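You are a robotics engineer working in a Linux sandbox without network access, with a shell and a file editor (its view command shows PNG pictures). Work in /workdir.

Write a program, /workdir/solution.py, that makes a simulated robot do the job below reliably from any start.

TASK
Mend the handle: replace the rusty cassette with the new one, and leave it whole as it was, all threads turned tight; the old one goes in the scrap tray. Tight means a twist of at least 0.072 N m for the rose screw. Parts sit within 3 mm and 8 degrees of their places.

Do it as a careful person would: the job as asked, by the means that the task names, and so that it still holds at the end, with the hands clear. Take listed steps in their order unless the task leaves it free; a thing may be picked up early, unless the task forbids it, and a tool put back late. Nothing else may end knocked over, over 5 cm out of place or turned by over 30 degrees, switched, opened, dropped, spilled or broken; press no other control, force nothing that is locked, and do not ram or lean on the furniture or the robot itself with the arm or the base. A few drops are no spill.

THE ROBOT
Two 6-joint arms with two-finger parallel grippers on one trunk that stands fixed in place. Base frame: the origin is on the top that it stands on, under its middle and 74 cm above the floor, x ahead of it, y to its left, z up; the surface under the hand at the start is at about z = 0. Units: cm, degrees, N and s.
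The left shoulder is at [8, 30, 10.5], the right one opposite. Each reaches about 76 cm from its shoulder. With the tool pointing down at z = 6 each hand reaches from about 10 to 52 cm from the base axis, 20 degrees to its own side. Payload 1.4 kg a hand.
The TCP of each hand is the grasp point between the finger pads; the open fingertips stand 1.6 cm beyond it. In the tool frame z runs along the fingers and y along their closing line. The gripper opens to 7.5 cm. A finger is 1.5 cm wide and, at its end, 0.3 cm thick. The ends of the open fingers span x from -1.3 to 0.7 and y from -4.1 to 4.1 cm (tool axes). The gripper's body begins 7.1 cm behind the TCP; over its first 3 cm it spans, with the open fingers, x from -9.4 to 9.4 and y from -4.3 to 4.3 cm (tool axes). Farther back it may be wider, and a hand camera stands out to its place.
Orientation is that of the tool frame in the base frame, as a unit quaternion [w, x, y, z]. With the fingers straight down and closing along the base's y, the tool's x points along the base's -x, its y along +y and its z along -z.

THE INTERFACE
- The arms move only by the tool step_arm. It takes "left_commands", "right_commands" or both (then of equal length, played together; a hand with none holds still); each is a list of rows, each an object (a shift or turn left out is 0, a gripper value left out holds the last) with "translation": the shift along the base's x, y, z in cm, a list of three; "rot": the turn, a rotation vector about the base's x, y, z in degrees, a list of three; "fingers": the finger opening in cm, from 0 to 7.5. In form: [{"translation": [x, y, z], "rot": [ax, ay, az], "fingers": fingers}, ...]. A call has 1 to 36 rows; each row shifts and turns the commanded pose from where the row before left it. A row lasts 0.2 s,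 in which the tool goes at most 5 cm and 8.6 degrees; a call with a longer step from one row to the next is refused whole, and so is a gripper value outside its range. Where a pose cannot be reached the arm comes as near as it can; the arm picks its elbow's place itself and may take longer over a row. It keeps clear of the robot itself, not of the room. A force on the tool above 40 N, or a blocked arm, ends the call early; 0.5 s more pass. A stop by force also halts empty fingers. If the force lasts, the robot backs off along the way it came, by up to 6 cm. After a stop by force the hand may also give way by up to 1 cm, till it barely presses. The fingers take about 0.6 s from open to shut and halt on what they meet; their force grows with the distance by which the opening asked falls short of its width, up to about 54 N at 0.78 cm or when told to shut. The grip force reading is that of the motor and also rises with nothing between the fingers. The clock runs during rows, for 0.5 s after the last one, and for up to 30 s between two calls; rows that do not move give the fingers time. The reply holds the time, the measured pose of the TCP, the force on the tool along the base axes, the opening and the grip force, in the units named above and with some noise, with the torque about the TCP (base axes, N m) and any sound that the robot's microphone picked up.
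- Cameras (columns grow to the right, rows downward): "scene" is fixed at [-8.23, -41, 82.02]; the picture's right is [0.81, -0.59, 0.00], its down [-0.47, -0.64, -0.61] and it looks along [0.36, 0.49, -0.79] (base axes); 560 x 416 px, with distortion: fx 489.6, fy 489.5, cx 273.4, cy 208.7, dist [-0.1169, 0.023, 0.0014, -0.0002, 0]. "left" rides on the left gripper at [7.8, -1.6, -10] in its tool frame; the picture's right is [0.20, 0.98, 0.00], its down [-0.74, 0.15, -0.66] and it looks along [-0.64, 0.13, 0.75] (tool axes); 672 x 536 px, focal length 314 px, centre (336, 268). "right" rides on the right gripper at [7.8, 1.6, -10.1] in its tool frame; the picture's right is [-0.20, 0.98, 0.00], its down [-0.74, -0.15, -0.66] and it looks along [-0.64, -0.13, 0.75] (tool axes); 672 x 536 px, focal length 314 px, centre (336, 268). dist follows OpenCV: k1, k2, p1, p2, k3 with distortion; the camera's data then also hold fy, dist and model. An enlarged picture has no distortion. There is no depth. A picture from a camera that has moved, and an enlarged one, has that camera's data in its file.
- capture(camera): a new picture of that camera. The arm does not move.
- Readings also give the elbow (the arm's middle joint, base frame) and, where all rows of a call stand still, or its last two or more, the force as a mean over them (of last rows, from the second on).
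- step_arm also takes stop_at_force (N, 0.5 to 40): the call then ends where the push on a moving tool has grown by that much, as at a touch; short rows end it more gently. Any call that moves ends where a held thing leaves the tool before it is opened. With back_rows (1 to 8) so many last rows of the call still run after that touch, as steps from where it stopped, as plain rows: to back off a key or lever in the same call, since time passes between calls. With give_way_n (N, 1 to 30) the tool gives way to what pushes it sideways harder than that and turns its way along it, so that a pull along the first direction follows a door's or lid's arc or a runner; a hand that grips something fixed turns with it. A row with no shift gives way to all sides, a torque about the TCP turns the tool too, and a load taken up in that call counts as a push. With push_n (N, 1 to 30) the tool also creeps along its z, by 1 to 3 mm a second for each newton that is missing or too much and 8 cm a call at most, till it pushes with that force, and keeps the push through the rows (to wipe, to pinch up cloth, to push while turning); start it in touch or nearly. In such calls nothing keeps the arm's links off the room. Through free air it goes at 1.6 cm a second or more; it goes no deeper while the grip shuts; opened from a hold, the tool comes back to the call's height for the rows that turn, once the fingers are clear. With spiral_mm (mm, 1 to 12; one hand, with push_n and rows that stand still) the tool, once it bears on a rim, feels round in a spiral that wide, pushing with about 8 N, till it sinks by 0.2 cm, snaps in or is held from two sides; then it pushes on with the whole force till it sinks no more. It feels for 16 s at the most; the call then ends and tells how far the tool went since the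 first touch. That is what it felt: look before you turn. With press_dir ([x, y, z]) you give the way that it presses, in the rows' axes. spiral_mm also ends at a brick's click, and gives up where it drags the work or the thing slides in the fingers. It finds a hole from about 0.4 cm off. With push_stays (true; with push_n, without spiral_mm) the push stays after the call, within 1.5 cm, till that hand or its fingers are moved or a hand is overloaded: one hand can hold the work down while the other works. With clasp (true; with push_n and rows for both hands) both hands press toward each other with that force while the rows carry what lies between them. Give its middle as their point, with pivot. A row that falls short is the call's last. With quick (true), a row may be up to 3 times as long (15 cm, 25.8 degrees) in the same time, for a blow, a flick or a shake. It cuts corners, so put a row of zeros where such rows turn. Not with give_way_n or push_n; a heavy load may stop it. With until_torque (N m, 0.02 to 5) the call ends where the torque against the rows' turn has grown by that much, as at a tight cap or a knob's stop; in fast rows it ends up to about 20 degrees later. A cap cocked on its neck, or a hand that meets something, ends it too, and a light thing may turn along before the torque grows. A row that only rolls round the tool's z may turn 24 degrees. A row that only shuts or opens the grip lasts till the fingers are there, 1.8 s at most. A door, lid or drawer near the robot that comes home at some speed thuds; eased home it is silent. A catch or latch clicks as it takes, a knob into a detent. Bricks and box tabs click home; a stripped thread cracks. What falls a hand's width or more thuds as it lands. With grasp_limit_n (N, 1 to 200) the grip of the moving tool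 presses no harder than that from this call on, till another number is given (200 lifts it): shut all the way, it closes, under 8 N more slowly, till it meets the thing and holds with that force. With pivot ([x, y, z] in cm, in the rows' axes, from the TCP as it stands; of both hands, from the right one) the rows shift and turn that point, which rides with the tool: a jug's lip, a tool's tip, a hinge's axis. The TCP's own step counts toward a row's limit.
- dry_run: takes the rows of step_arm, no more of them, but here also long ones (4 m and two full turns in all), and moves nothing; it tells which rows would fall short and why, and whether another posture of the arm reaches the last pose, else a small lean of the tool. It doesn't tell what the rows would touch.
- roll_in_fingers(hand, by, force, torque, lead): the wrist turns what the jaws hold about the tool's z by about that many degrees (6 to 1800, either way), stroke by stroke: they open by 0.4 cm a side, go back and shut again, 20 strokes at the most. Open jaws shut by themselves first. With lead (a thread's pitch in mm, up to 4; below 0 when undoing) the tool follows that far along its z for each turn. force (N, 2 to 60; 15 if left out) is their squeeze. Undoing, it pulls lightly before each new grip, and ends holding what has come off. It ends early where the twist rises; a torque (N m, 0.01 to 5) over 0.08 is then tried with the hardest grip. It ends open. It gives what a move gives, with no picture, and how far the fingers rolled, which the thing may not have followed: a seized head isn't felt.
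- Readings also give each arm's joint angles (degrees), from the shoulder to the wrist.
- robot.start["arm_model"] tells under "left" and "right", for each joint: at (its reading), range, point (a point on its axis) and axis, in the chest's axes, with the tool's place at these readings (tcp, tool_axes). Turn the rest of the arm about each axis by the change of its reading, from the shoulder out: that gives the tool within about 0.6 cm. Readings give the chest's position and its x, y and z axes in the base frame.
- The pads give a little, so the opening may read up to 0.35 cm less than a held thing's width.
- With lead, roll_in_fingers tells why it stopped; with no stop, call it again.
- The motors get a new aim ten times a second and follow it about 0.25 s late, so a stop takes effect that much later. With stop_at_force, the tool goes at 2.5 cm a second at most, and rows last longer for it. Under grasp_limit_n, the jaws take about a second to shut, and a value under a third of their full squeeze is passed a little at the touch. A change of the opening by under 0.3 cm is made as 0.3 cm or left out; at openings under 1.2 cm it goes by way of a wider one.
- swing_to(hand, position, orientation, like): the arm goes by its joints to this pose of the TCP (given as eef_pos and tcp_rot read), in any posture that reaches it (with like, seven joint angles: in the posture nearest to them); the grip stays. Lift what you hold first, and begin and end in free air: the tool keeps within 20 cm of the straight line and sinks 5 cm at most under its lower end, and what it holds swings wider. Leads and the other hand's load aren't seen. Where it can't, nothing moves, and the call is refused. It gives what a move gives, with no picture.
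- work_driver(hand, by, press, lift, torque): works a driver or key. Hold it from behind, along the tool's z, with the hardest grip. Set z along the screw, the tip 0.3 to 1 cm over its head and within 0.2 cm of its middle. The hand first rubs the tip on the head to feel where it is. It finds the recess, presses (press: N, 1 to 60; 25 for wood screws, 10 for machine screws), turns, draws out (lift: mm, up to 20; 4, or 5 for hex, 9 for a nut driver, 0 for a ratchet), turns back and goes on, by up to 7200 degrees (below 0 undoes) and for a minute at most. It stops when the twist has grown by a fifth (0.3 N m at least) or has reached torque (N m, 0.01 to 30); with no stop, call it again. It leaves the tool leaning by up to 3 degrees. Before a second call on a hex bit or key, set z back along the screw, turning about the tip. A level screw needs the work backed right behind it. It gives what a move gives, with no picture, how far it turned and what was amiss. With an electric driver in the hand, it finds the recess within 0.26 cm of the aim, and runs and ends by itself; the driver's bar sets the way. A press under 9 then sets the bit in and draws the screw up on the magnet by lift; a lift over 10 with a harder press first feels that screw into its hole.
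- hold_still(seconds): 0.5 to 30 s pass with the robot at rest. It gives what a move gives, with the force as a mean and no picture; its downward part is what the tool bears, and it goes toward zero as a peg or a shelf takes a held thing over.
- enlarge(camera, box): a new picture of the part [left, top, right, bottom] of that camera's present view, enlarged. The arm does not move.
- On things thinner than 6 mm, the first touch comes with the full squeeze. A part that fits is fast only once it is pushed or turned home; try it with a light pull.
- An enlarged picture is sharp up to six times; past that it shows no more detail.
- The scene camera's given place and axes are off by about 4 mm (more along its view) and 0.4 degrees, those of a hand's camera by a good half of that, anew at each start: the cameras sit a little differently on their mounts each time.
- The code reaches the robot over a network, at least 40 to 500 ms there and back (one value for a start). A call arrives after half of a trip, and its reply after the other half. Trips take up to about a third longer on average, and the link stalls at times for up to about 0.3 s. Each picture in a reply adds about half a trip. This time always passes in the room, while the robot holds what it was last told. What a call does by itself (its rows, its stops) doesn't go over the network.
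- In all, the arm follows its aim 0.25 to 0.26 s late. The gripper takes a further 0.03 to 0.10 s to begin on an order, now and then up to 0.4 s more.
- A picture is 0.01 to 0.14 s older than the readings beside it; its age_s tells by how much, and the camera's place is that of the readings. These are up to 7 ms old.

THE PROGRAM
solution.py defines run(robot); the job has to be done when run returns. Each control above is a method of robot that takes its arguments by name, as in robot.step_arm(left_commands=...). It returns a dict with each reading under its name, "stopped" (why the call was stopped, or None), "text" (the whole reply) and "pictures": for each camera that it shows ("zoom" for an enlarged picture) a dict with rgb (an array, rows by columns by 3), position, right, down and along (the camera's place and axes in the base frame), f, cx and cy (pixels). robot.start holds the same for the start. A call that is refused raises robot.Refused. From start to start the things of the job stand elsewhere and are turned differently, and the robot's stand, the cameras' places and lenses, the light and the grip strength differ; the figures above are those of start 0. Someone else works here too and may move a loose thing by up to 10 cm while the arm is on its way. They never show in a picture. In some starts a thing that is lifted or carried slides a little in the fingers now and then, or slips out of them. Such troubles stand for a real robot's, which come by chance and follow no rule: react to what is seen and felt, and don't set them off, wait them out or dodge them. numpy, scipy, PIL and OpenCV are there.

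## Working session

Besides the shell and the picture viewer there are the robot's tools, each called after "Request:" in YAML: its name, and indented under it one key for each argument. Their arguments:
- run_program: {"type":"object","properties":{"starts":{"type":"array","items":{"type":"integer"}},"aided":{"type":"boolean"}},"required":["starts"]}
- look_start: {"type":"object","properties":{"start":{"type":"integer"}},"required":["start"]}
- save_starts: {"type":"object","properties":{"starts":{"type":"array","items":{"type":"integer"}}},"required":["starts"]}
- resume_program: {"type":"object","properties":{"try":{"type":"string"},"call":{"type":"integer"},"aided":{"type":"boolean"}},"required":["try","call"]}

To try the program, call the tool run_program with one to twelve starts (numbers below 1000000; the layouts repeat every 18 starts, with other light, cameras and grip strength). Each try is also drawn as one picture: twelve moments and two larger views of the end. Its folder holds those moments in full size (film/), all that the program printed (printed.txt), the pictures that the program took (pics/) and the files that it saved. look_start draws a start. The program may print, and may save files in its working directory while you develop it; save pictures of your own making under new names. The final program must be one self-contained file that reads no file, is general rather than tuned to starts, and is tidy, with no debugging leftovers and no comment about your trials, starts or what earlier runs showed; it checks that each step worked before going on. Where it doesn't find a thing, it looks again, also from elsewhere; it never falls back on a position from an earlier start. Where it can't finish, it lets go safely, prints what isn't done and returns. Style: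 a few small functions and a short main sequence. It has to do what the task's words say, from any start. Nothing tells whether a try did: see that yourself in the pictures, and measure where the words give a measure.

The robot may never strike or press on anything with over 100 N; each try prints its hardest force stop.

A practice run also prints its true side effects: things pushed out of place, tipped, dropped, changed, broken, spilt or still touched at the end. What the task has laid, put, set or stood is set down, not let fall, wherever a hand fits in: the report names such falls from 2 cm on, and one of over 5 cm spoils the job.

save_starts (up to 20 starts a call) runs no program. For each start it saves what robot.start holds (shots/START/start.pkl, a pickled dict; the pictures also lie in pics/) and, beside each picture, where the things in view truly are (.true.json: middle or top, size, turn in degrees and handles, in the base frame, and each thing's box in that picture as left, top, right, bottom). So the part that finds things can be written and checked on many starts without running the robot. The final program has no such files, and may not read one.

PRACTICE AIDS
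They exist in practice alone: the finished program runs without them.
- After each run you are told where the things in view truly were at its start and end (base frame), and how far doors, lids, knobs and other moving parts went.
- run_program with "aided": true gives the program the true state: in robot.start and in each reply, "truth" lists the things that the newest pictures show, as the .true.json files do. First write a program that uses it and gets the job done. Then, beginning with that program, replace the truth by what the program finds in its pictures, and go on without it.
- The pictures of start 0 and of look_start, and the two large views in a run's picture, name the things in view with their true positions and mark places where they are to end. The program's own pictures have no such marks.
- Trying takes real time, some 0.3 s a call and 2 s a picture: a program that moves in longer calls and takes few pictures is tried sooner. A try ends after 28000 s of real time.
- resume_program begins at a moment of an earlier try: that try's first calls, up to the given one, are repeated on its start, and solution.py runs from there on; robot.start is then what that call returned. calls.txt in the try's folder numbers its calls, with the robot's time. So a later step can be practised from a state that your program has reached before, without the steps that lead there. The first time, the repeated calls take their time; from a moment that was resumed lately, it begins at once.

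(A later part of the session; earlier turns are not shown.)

```bash
cd /workdir && wc -l src/*.py && cat build.sh
```

```text
  106 src/1_geo.py
  151 src/2_see.py
  266 src/2_shape.py
  275 src/3_hand.py
  581 src/4_job.py
   73 src/dev.py
    8 src/dev_end.py
 1460 total
if [ "$1" = final ]; then cat src/[1-4]_*.py | grep -v '#DEV$' > solution.py; else cat src/[1-4]_*.py src/dev.py $@ src/dev_end.py > solution.py; fi
python3 -m py_compile solution.py
```

```bash
cd /workdir && cat src/4_job.py
```

```text
# ---------------------------------------------------------------- the things

# Table, door, latch, tabs, screw stand and spindle.
FIXED = [(np.eye(4), *solid) for solid in [
    (0, 0, 0, 0, 200, 0), (-7, 7, -6, 15, 0, DOOR_TOP), (-1.5, 1.5, -7.6, -6, 0, 3), (-9.4, 9.4, 3, 6, 0, 1),
    (7.5, 14.5, -15.5, -12.5, .3, 1.9), (-.4, .4, -.4, .4, 0, SPINDLE_TOP)]]
FINGER = np.array([[x, thick * side, z] for z, thick, back, front in [
    (1.6, .35, -.6, .6), (.4, .6, -1.5, .7), (-1, 1.1, -2.8, 1), (-2.5, 1.8, -4, 1.5), (-4, 2.5, -5, 2)]
    for x in np.linspace(back, front, 5) for side in (0, 1)])
BODY = grid(np.linspace(-4.5, 9.4, 15), np.linspace(-4.3, 4.3, 9), [-7.1])
CAMERA = np.array([7.8, 0, -10])
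NARROW, WIDE = 1.45, 3      # openings round a screw: between strokes, and at first
ABOVE_SCREW = PLATE_TOP + 1.3   # the fingertips' height between two strokes
SLIPS = [pose([0, 0, out]) @ about(np.array([0, 0, 1.2]), [0, tip, 0])   # how a part may have moved in the fingers
         for out in (0, .7, 1.4) for tip in (0, -6, 6, -12, 12, -20, 20)]
SPINDLE_PLAY, HANGS = .04, 2.1  # the plate's play each way, and how far the screws' tips hang under its middle
PLAY_OPEN = 1.4             # the fingers come round a part with so much to spare


def near(A, B, period, within=.3):
    """Whether two poses are the same, to so much on the spindle and twice that elsewhere."""
    return (norm((A - B)[:3, 3]) < within * (1 if on_spindle(B) else 3)
            and abs(wrap(yaw_of(A) - yaw_of(B), period)) < (8 if on_spindle(B) else 16))


def hand_points(opening):
    finger = FINGER + [0, opening / 2, 0]
    return np.r_[finger, finger * [1, -1, 1], BODY]


def clear(points, solids, margin=.25):
    return not any(((outside(apply(inv(T), points), *box) < radius + margin) & (points[:, 2] < top + .05)).any()
                   for T, *box, radius, top in solids)


def way_out(T):
    """How far a part at T has to go straight up to be free."""
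    return SPINDLE_TOP + .4 - T[2, 3] if on_spindle(T) else 3


def grasp(part, yaw, lean):
    """The tool's pose in the part's frame."""
    return pose([0, 0, part.tip + .55 * np.sin(np.radians(lean))], down(yaw, lean)) @ pose([0, 0, -TIP])


def spots(places, z, yaws=range(0, 360, 30)):
    return [flat(x, y, z, yaw) for x, y in places for yaw in yaws]


def corners():
    """Places on the door's corners where the plate's screws hang free on both sides."""
    inward = np.sign(DOOR.mean(0) - DOOR)
    return [flat(*(corner + .56 * way), heading(way) + turn) for corner, way in zip(DOOR, inward) for turn in (0, 180)]


def retried(work):
    """Lets work on a screw begin anew from above when it fails."""
    def tries(job, *args):
        for _ in range(3):
            try:
                return work(job, *args)
            except Failed as trouble:
                print(f"A screw: {trouble}.")
                job.hand.grip(max(job.hand.width, NARROW))
                job.hand.rise(11)
        raise Failed("a screw could not be turned")
    return tries


# ---------------------------------------------------------------- the work

class Job:
    def __init__(self, robot):
        self.robot = robot
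        self.hands = [Hand(robot, side) for side in ("left", "right")]
        self.hand = self.hands[1]   # the one at work
        self.load = None        # the part that it was last to move
        self.held = None        # that part's pose in the tool's frame while it is held
        *self.parts, self.tray = handle_parts()
        self.lever, self.cover, self.plate, self.rusty, self.new = self.parts
        for part in self.parts[:4]:
            part.T = part.mounted()[0]
        self.origin = None      # of the door's frame
        self.sighted = None     # the yaw at a screw for which the hand's errors are known
        self.tried = []         # poses of the tool that something was in the way of
        self.view = None        # the last close look

    # ---- hands

    def use(self, hand):
        if hand is not self.hand:
            self.hand.stand_aside()
        self.hand = hand

    def use_nearest(self, point):
        if self.held is None:
            self.use(min(self.hands, key=lambda hand: norm(point - hand.base[:2]) - 8 * (hand is self.hand)))

    def withdraw(self):
        """Sets down what is still held, lets go and takes the hand away."""
        if self.held is not None:
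            with suppress(Failed):
                self.park(self.load)
        hand = self.hand
        if self.held is not None:
            hand.move(raised(hand.tool, -hand.tool[2, 3]), speed=.4, stop_at_force=8)
        hand.grip(min(7.5, hand.width + .7))
        with suppress(Failed):
            hand.rise(TRAVEL)
            hand.stand_aside()

    def look_at(self, point, turn=0, short=2):
        """Takes the hand to where its camera looks down on the point."""
        hand = self.hand
        towards = np.r_[min(point[0], 12), point[1]] - hand.base[:2]
        spot = hand.base[:2] + unit(towards) * np.clip(norm(towards) - short, 15, 44)
        hand.travel(pose([*spot, 15], down(heading(towards) + turn, 8)))

    # ---- finding things

    def survey(self):
        """Finds the door, and lets each hand learn its errors by it."""
        scene = View(self.robot.start["pictures"]["scene"])
        self.origin = match_door(scene, grid(np.arange(15, 45, .7), np.arange(-35, 25, .7), [0], [0]))[:3, 3]
        print("door", self.origin, true_things("rose cover"))  #DEV
        for hand in self.hands:
            hand.origin = self.origin
        for hand in self.hands:
            self.use(hand)
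            hand.grip(7.5)
            seen, tips = 0, [side for side in (1, -1) if not hand.sight_tip(side)]
            for turn, short in ((0, 4), (45, 2), (-45, 2), (20, 8), (-20, 0), (0, 10)):
                self.look_at([0, 4.5], turn, short)
                seen += hand.sight_door(first=not seen)
                tips = [side for side in tips if not hand.sight_tip(side)]
                if seen >= 3 and not tips:
                    break
            print("   tips left", tips, hand.error[MOUNT])  #DEV
            if not seen:
                raise Failed(f"the {hand.side} hand does not see the door")

    def close_look(self, part, guesses, reach=1, turn=10):
        """The part's pose near one of the guesses by an enlarged picture, or None."""
        self.view = view = self.hand.zoom(apply(guesses[0], np.concatenate(part.bodies)), reach + .3)
        found = part.measure(view, guesses, reach, turn)
        report(self, part, view, guesses[0], found)  #DEV
        return found if found is not None and found[2, 3] > min(T[2, 3] for T in guesses) - .8 else None

    def spot(self, part):
        """Looks for the part from where the hand is. Tells whether it was found."""
        view, known = self.hand.look(), part.T is not None
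        report(self, part, view, None, None)  #DEV
        guesses = part.likely(view, resting(part, self.origin, yaw_of(part.T) if known else 0))
        if known:
            guesses = [T for T in (part.T, *part.mounted()[:1]) if view.shows(view.project(T[:3, 3]))] + guesses
        for T in guesses:
            T = self.close_look(part, [T], 1.2, 44 if part is self.plate else 90)
            if T is not None and not any(norm((other.T - T)[:3, 3]) < .5 for other in self.others(part)):
                part.T = T
                return True
        return False

    def find(self, part):
        """Looks for the part where it was or seems to be, then all over the table."""
        scene = View(self.robot.capture(camera="scene")["pictures"]["scene"])
        scene.T = pose(-self.origin) @ scene.T
        hints = [T[:2, 3] for T in (part.T, *part.likely(scene, resting(part, self.origin))[:1]) if T is not None]
        table = grid([16, 28, 40], np.arange(-40, 40, 14)) - self.origin[:2]
        for point in hints + sorted(table, key=lambda point: norm(point - (hints + [0])[0])):
            self.use_nearest(point)
            self.look_at(point)
            self.hand.sight_door()
            if self.spot(part):
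                return
        raise Failed(f"the {part.name} cannot be found")

    def locate(self, part):
        T = self.close_look(part, [part.T])
        if T is None:
            raise Failed("it is not where it was")
        part.T = T

    def see_held(self, part):
        """Notes how the part truly sits in the fingers."""
        T = self.close_look(part, [self.hand.tool @ slip @ self.held for slip in SLIPS])
        if T is not None:
            self.held = inv(self.hand.tool) @ T

    # ---- planning

    def others(self, part):
        return [other for other in self.parts if other is not part and other.T is not None]

    def solids(self, part):
        """What stands in the way of a hand that moves the part."""
        pole = (pose(-self.origin), 0, 0, 0, 0, 5.5, 99)
        walls = [] if self.tray.T is None else [(self.tray.T, *box, .1, self.tray.height) for box in (
            (-6, 6, 5, 5), (-6, 6, -5, -5), (6, 6, -5, 5), (-6, -6, -5, 5))]
        return FIXED + [pole] + walls + [other.solid() for other in self.others(part)]

    def parking(self, part):
        """The free places on the door at which the part can be left."""
        if part is self.lever:
            places = spots([(-5.6, -7.6), (5.6, -7.6)], .8, [0])
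        elif part is self.plate:
            places = corners()
        else:
            places = spots([(4, 7), (-4, 7), (0, 11.8)], DOOR_TOP, range(0, 360, 30))
        body = part.band(-9, 0, .4)
        for room in (5, 2, 0):  # for the hand that takes the new cassette
            solids = [(other.T, *other.box, other.radius + room * (other is self.new), 99)
                      for other in self.others(part) if not on_spindle(other.T)]
            if free := [place for place in places if clear(apply(place, body), solids, .5)]:
                return free
        raise Failed("there is no room for it")

    def cost(self, hand, tool):
        """The effort of a pose of the tool, which is more where it was tried in vain."""
        return hand.effort(tool) + 6 * sum(norm((tool - tried)[:3, 3]) < 1 and norm(tool[:, 0] - tried[:, 0]) < .4
                                           for tried in self.tried)

    def usable(self, hand, part, T, G, spare=1):
        """Whether the hand, with the grasp G, can take the part up from T or leave it there."""
        tool = T @ G
        farther = pose(spare * np.r_[unit(tool[:2, 3] - hand.base[:2]), 0]) @ tool
        lift = TRAVEL - tool[2, 3] if part is self.plate else way_out(T)
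        return (clear(apply(tool, hand_points(2 * part.radius + PLAY_OPEN)), self.solids(part), .3 * spare)
                and norm(apply(tool, CAMERA)[:2] - hand.base[:2]) > 9 + spare
                and hand.reaches(tool) and hand.reaches(raised(farther, lift)))

    def plans(self, part, T, places):
        """The hands and grasps that can take a part from T to one of the places, the easiest first."""
        for lean in (0, 7, 14, 21, 28):
            ways = [(hand, grasp(part, yaw, lean)) for hand in self.hands for yaw in part.yaws]
            for hand, G in sorted(ways, key=lambda way: self.cost(way[0], T @ way[1]) + min(
                    way[0].effort(place @ way[1]) for place in places)):
                if self.usable(hand, part, T, G) and any(self.usable(hand, part, place, G) for place in places):
                    yield hand, G

    def stops(self, part, places):
        """The places, and then spots on the door from which a new grip takes the part to one of them."""
        yield places
        for spot in self.parking(part):
            if next(self.plans(part, spot, places), None):
                yield [spot]

    def choose_grasp(self, part, places):
        for goals in self.stops(part, places):
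            for way in self.plans(part, part.T, goals):
                return way
        raise Failed("no hand can take it where it has to go")

    def choose_place(self, part, places):
        G = inv(self.held)
        for goals in chain(self.stops(part, places), [self.parking(part)]):
            for place in sorted(goals, key=lambda place: self.cost(self.hand, place @ G)):
                if self.usable(self.hand, part, place, G, spare=0):
                    return place
        raise Failed("the hand cannot put it down anywhere")

    # ---- moving parts

    def bring(self, part, places):
        """Takes the part to one of the places(), through whatever happens to it on the way."""
        self.load, self.tried, laid = part, [], False
        for _ in range(10):
            try:
                if self.held is None:
                    if (laid or part in (self.rusty, self.new)) and any(near(part.T, T, part.period) for T in places()):
                        return
                    self.pick(part, places())
                if self.held is not None:
                    laid = False
                    self.put(part, self.choose_place(part, places()))
                    laid = True
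            except Failed as trouble:
                print(f"The {part.name}: {trouble}.")
                self.recover(part)
                if isinstance(trouble, Stuck) and part is self.plate:
                    for y in SCREWS:
                        self.undo(y, 2)
        raise Failed(f"the {part.name} could not be moved")

    def park(self, part):
        self.bring(part, lambda: self.parking(part))

    def mount(self, part):
        self.bring(part, part.mounted)

    def scrap(self, part):
        def places():
            middle = self.tray.T[:2, 3]
            return spots([middle + 1.3 * unit(hand.base[:2] - middle) for hand in self.hands], .4)

        self.bring(part, places)

    def holds(self, part):
        return self.held is not None and abs(self.hand.width - 2 * part.radius) < .5

    def recover(self, part):
        """Comes straight up, and looks for the part unless it is still in the fingers."""
        hand = self.hand
        hand.step([{}] * 4)
        if not self.holds(part):
            self.held = None
            hand.grip(min(7.5, 2 * part.radius + PLAY_OPEN))
        hand.rise(11)
        if self.held is None:
            self.find(part)

    def pick(self, part, places):
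        """Takes the part up, unless it turns out to lie otherwise than was planned for."""
        hand, G = self.choose_grasp(part, places)
        print("PLAN", part.name, hand.side, "yaw", round(yaw_of(part.T @ G)), "lean", round(180 - tilt_of(G)), TRUTH.get("t"), "call", TRUTH.get("n"))  #DEV
        self.use(hand)
        self.tried.append(part.T @ G)
        hand.travel(raised(part.T @ G, way_out(part.T)), fingers=min(7.5, 2 * part.radius + PLAY_OPEN))
        self.tried.pop()
        hand.sight_door()
        expected = part.T
        self.locate(part)
        if not near(part.T, expected, part.period, .4):
            return
        goal = part.T @ G
        hand.settle(raised(goal, min(way_out(part.T), part.height + .3)), .12)
        self.lower(goal, .3)
        hand.settle(goal)
        hand.grip(0)
        print("   gripped", hand.width, hand.force, (inv(goal) @ hand.tool)[:3, 3])  #DEV
        self.held = inv(G)
        if not self.holds(part):
            raise Failed("it is not between the fingers")
        if part is self.plate:
            hand.move(raised(goal, 1), speed=.25, stop_at_force=15)
        for force in (40, 40) if part.snaps else (15, 25):
            if hand.move(raised(goal, way_out(part.T)), speed=.8, stop_at_force=force) or not self.holds(part):
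                break
        else:
            hand.move(goal, speed=.4, stop_at_force=8)
            self.held = None
            raise Stuck("it does not come off")
        print("   lifted", hand.width, hand.force, (inv(raised(goal, way_out(part.T))) @ hand.tool)[:3, 3])  #DEV
        if not self.holds(part):
            raise Failed("it has slipped out of the fingers")

    def lower(self, goal, slack, beyond=0):
        """Goes down to the goal. A stop on the way may be the joints' friction, so it tries again."""
        for force in (8, 8, 12):
            self.hand.move(raised(goal, -beyond), speed=.4, stop_at_force=force)
            print("   lowered", self.hand.force, (self.hand.tool - goal)[:3, 3], rotvec(self.hand.tool[:3, :3] @ goal[:3, :3].T))  #DEV
            if (self.hand.tool - goal)[2, 3] < slack:
                return
        self.tried.append(goal)
        raise Failed("something is in the way down")

    def put(self, part, place):
        hand = self.hand
        print("   to", place[:3, 3], round(yaw_of(place)), "yaw", round(yaw_of(place @ inv(self.held))), TRUTH.get("t"), "call", TRUTH.get("n"))  #DEV
        hand.travel(raised(place, way_out(place) + .5) @ inv(self.held))
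        hand.sight_door()
        if part is self.rusty and place[2, 3] < DOOR_TOP:
            self.check_tray()
        self.see_held(part)
        goal = place @ inv(self.held)
        if not self.holds(part) or not self.usable(hand, part, place, inv(self.held), spare=-.5):
            raise Failed("it has slid in the fingers")
        hand.settle(raised(goal, way_out(place) - .1 if on_spindle(place) else 2), .05)
        if part is self.plate and on_spindle(place):
            goal = self.lower_screws(place)
        if part.snaps and on_spindle(place):
            self.snap_home(goal)
        else:
            self.lower(goal, .25 if on_spindle(place) else .8, beyond=.2)
            hand.move(raised(goal, max(0, (hand.tool - goal)[2, 3])))
        part.T, self.held = place, None
        hand.grip(min(7.5, 2 * part.radius + PLAY_OPEN))
        hand.move(raised(goal, way_out(place)))
        self.locate(part)
        if part is self.plate and on_spindle(place) and not all(self.stands(LOOSE_TOP)):
            raise Failed("a screw has missed its thread")

    def lower_screws(self, place):
        """Lowers the plate till its screws are in their threads. Gives the tool's goal.

        Pushed against a corner of the spindle it has no play, and a slight turn swings the tips into line.
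        """
        hand, push = self.hand, None
        self.lower(raised(place, 3) @ inv(self.held), .3)
        for height in (2.2, 1.6, 1.1):
            self.see_held(self.plate)
            first, second = screw_heads(self.view, hand.tool @ self.held, TIGHT_TOP - self.plate.seat)
            if not norm(first - second) < .7:
                raise Failed("its screws do not hang right")
            yaw, off = np.clip(np.degrees((first - second)[0] / np.ptp(SCREWS)), -5, 5), place[:3, :3] @ (first + second) / 2
            push = -np.sign(off) * [1, 1, 0] if push is None else push
            x, y, _ = np.clip(np.degrees((off + push * SPINDLE_PLAY * (1 - abs(yaw) / 6)) / HANGS), -3, 3)
            print("   own", first[:2], second[:2], "yaw", round(yaw, 1), "push", push[:2], "tilt", np.r_[-y, x])  #DEV
            goal = pose(.3 * push) @ about(place[:3, 3] + [0, 0, .4], [-y, x, 0]) @ place @ flat(0, 0, 0, yaw) @ inv(self.held)
            self.lower(raised(goal, height), .3)
            hand.turn_to(goal)
        self.close_look(self.plate, [hand.tool @ self.held]); dump("last", hand, hand.look(), goal=goal, held=self.held, push=push); screws(hand, "drop", True)  #DEV
        hand.move(raised(goal, .15), speed=1)
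        dump("down", hand, hand.look(), goal=goal, held=self.held, push=push)  #DEV
        return goal

    def check_tray(self):
        """Makes sure that the tray is still under the hand."""
        expected = self.tray.T
        found = self.close_look(self.tray, [expected])
        if found is not None:
            self.tray.T = found
        elif not self.spot(self.tray):
            self.find(self.tray)
        if not near(self.tray.T, expected, 180):
            raise Failed("the tray has moved")

    def snap_home(self, goal):
        """Presses harder and harder till the part is heard to snap."""
        hand = self.hand
        hand.heard = ""
        self.lower(goal, .8, beyond=.2)
        for depth in np.arange(1, 3, .3):
            pressed = hand.move(raised(goal, -depth), speed=.2)
            print("   pressed", hand.force, (hand.tool - goal)[:3, 3], hand.width)  #DEV
            if "snap" in hand.heard or not pressed:
                break
        hand.move(raised(hand.tool, .1))
        if "snap" not in hand.heard:
            raise Failed("it does not snap home")

    # ---- screws

    def choose_stroke(self, y):
        """Takes the hand that can turn farthest at the screw. Gives the yaws of its stroke to the left."""
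        def stroke(hand):
            runs = groupby(range(-88, 89, 8), lambda yaw: hand.reaches(at_screw(y * 1.4, yaw, ABOVE_SCREW)))
            return max((list(run) for reached, run in runs if reached), key=len, default=[])

        self.use(max(self.hands, key=lambda hand: len(stroke(hand)) + 2 * (hand is self.hand)))
        yaws = stroke(self.hand)
        if len(yaws) < 4:
            raise Failed("no hand reaches the screws")
        return steps(yaws[0], yaws[-1])

    def feel_plate(self, y, yaw):
        """Lowers the fingers round the screw. Gives the height at which they touch the plate."""
        hand, self.sighted = self.hand, None
        hand.travel(at_screw(y, yaw, SPINDLE_TOP + 1.5), fingers=WIDE)
        hand.sight_door()
        way = [hand.within_reach(at_screw(y, yaw, z)) for z in (SPINDLE_TOP + .3, 7.6)]
        hand.follow(way, speed=.5, stop_at_force=10)
        hand.settle(way[-1], .05)
        hand.move(at_screw(y, yaw, PLATE_TOP + .4), speed=.3, stop_at_force=8)
        hand.move(at_screw(y, yaw, PLATE_TOP - .5), speed=.1, stop_at_force=4)
        print("   touch", hand.force, hand.tool[:3, 3])  #DEV
        if abs(hand.tool[2, 3] - TIP - PLATE_TOP) > .3:
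            raise Failed("the fingers do not come down round the screw")
        return hand.tool[2, 3] - TIP

    def stroke(self, y, yaws, z, pace=25, **options):
        """Grips the screw with the tips at height z and turns it through the yaws. Tells whether it held it."""
        hand = self.hand
        self.roll_back(y, yaws[0])
        if self.sighted != yaws[0]:
            hand.sight_door()
            hand.settle(at_screw(y, yaws[0], ABOVE_SCREW))
        rows = hand.rows([at_screw(y, yaws[0], z)], .8) + [{}, {"fingers": 0}]
        turn = [at_screw(y, yaw, z) for yaw in yaws[1:]]
        if pace > 8:
            hand.step(rows + hand.rows(turn, turn=pace) + [{}], quick=True)
        elif hand.step(rows + [{}]):
            hand.step(hand.rows(turn, turn=pace) + [{}], **options)
        print("    ", (hand.tool - at_screw(y, 0, z))[:3, 3], round(z, 2), hand.force, hand.twist, hand.width, TRUTH["t"])  #DEV
        self.sighted = yaws[0] if .55 < hand.width < 1 else None
        return self.sighted is not None

    def roll_back(self, y, yaw):
        """Lets go and turns to the yaw, above the screw and away from the spindle."""
        hand = self.hand
        yaws, goal = steps(wrap(yaw_of(hand.tool) - 90 * np.sign(y)), yaw), at_screw(y, yaw, ABOVE_SCREW)
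        rows = [{"fingers": max(hand.width, NARROW)}] + hand.rows([at_screw(y * 1.05, yaws[0], ABOVE_SCREW)]) + [{}]
        rows += hand.rows([at_screw(y * 1.4, yaw, ABOVE_SCREW) for yaw in yaws[1:]], turn=25)
        hand.step(rows + hand.rows([goal]) + [{"fingers": NARROW}], quick=True)
        print("  | back", (hand.tool - goal)[:3, 3], hand.force, end="")  #DEV
        if norm((hand.tool - goal)[:3, 3]) > .2 or abs((inv(goal) @ hand.tool)[1, 3]) > .12:
            hand.settle(goal, .1)

    def spin(self, y, yaws, level, out, turns):
        """Turns a screw that stands out by so many turns. After a missed grip it starts from square on."""
        way, misses = np.sign(yaws[-1] - yaws[0]), 0
        while turns > 0:
            stroke = yaws[np.argmax(abs(yaws) < 52):] if out < .3 or misses else yaws
            if self.stroke(y, stroke, level + np.clip(PITCH * out, 0, .3)):
                turns, out, misses = turns - np.ptp(stroke) / 360, out + way * np.ptp(stroke) / 360, 0
            elif (misses := misses + 1) > 2:
                raise Failed("the fingers have lost the screw")

    def leave_screw(self, y, yaws):
        self.roll_back(y, square_on(yaws))
        way = [self.hand.within_reach(at_screw(y * 1.4, square_on(yaws), z)) for z in (7, 10)]
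        self.hand.follow(way, stop_at_force=15)

    def stands(self, top):
        """For each screw, whether it is seen upright in its hole with its top at that height."""
        self.use_nearest(np.zeros(2))
        self.hand.travel(pose([-2, 0, 13], down(0)))
        self.hand.sight_door()
        view = self.hand.zoom([[0, y, top] for y in SCREWS], 1.5)
        dump("heads", self.hand, view, top=top, plate=np.eye(4))  #DEV
        offsets = screw_heads(view, np.eye(4), top)
        print("HEADS", top, offsets); screws(self.hand, "truly", True)  #DEV
        return [norm(offset) < .12 for offset in offsets]

    @retried
    def undo(self, y, turns=THREAD + 1.4):
        yaws = self.choose_stroke(y)
        print("SCREW", y, self.hand.side, yaws[0], yaws[-1], TRUTH.get("t"), "call", TRUTH.get("n"))  #DEV
        self.spin(y, yaws, self.feel_plate(y, square_on(yaws)), 0, turns)
        self.leave_screw(y, yaws)

    @retried
    def tighten(self, y):
        """Runs the screw down, and turns on till the fingers slip."""
        yaws = self.choose_stroke(y)[::-1]
        print("SCREW", y, self.hand.side, yaws[0], yaws[-1], TRUTH.get("t"), "call", TRUTH.get("n"))  #DEV
        level = self.feel_plate(y, square_on(yaws))
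        self.spin(y, yaws, level, THREAD - .3, THREAD - 1)
        firm, stops = yaws[np.argmax(abs(yaws) < 52):], 0
        for _ in range(int(4 * 360 / np.ptp(firm))):
            held = self.stroke(y, firm, level + .05, pace=8, until_torque=1.6 * TIGHT)
            stops = stops + 1 if held and self.hand.stopped else 0
            if stops == 2:
                break
        else:
            raise Failed("the screw does not get tight")
        self.stroke(y, firm[:4], level + .05, pace=5)
        self.leave_screw(y, yaws)
        if not self.stands(TIGHT_TOP)[SCREWS.index(y)]:
            raise Failed("the screw's head is not down on the plate")


def square_on(yaws):
    return np.clip(0, yaws.min() + 12, yaws.max() - 12)


def steps(a, b):
    return np.linspace(a, b, int(abs(b - a) / 24) + 2)


def at_screw(y, yaw, z):
    """The tool with its tips at height z round a screw. At yaw 0 the fingers' slim side faces the spindle."""
    return pose([0, y, z + TIP], down(90 * np.sign(y) + yaw))


def run(robot):
    robot = Spy(robot)  #DEV
    job = Job(robot)
    STATE["job"] = job  #DEV
    plan = [
        ("find the door", job.survey),
        ("find the new cassette", job.find, job.new),
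        ("find the scrap tray", job.find, job.tray),
        ("pull off the lever", job.park, job.lever),
        ("pull off the cover", job.park, job.cover),
        ("undo the first screw", job.undo, SCREWS[0]),
        ("undo the second screw", job.undo, SCREWS[1]),
        ("lift off the plate", job.park, job.plate),
        ("scrap the rusty cassette", job.scrap, job.rusty),
        ("fit the new cassette", job.mount, job.new),
        ("fit the plate", job.mount, job.plate),
        ("tighten the first screw", job.tighten, SCREWS[0]),
        ("tighten the second screw", job.tighten, SCREWS[1]),
        ("press on the cover", job.mount, job.cover),
        ("press on the lever", job.mount, job.lever)]
    for done, (_, step, *things) in enumerate(plan):
        try:
            step(*things)
        except (Failed, robot.Refused) as trouble:
            print(f"Not done, as {trouble}: " + ", ".join(name for name, *_ in plan[done:]) + ".")
            break
    job.withdraw()
```

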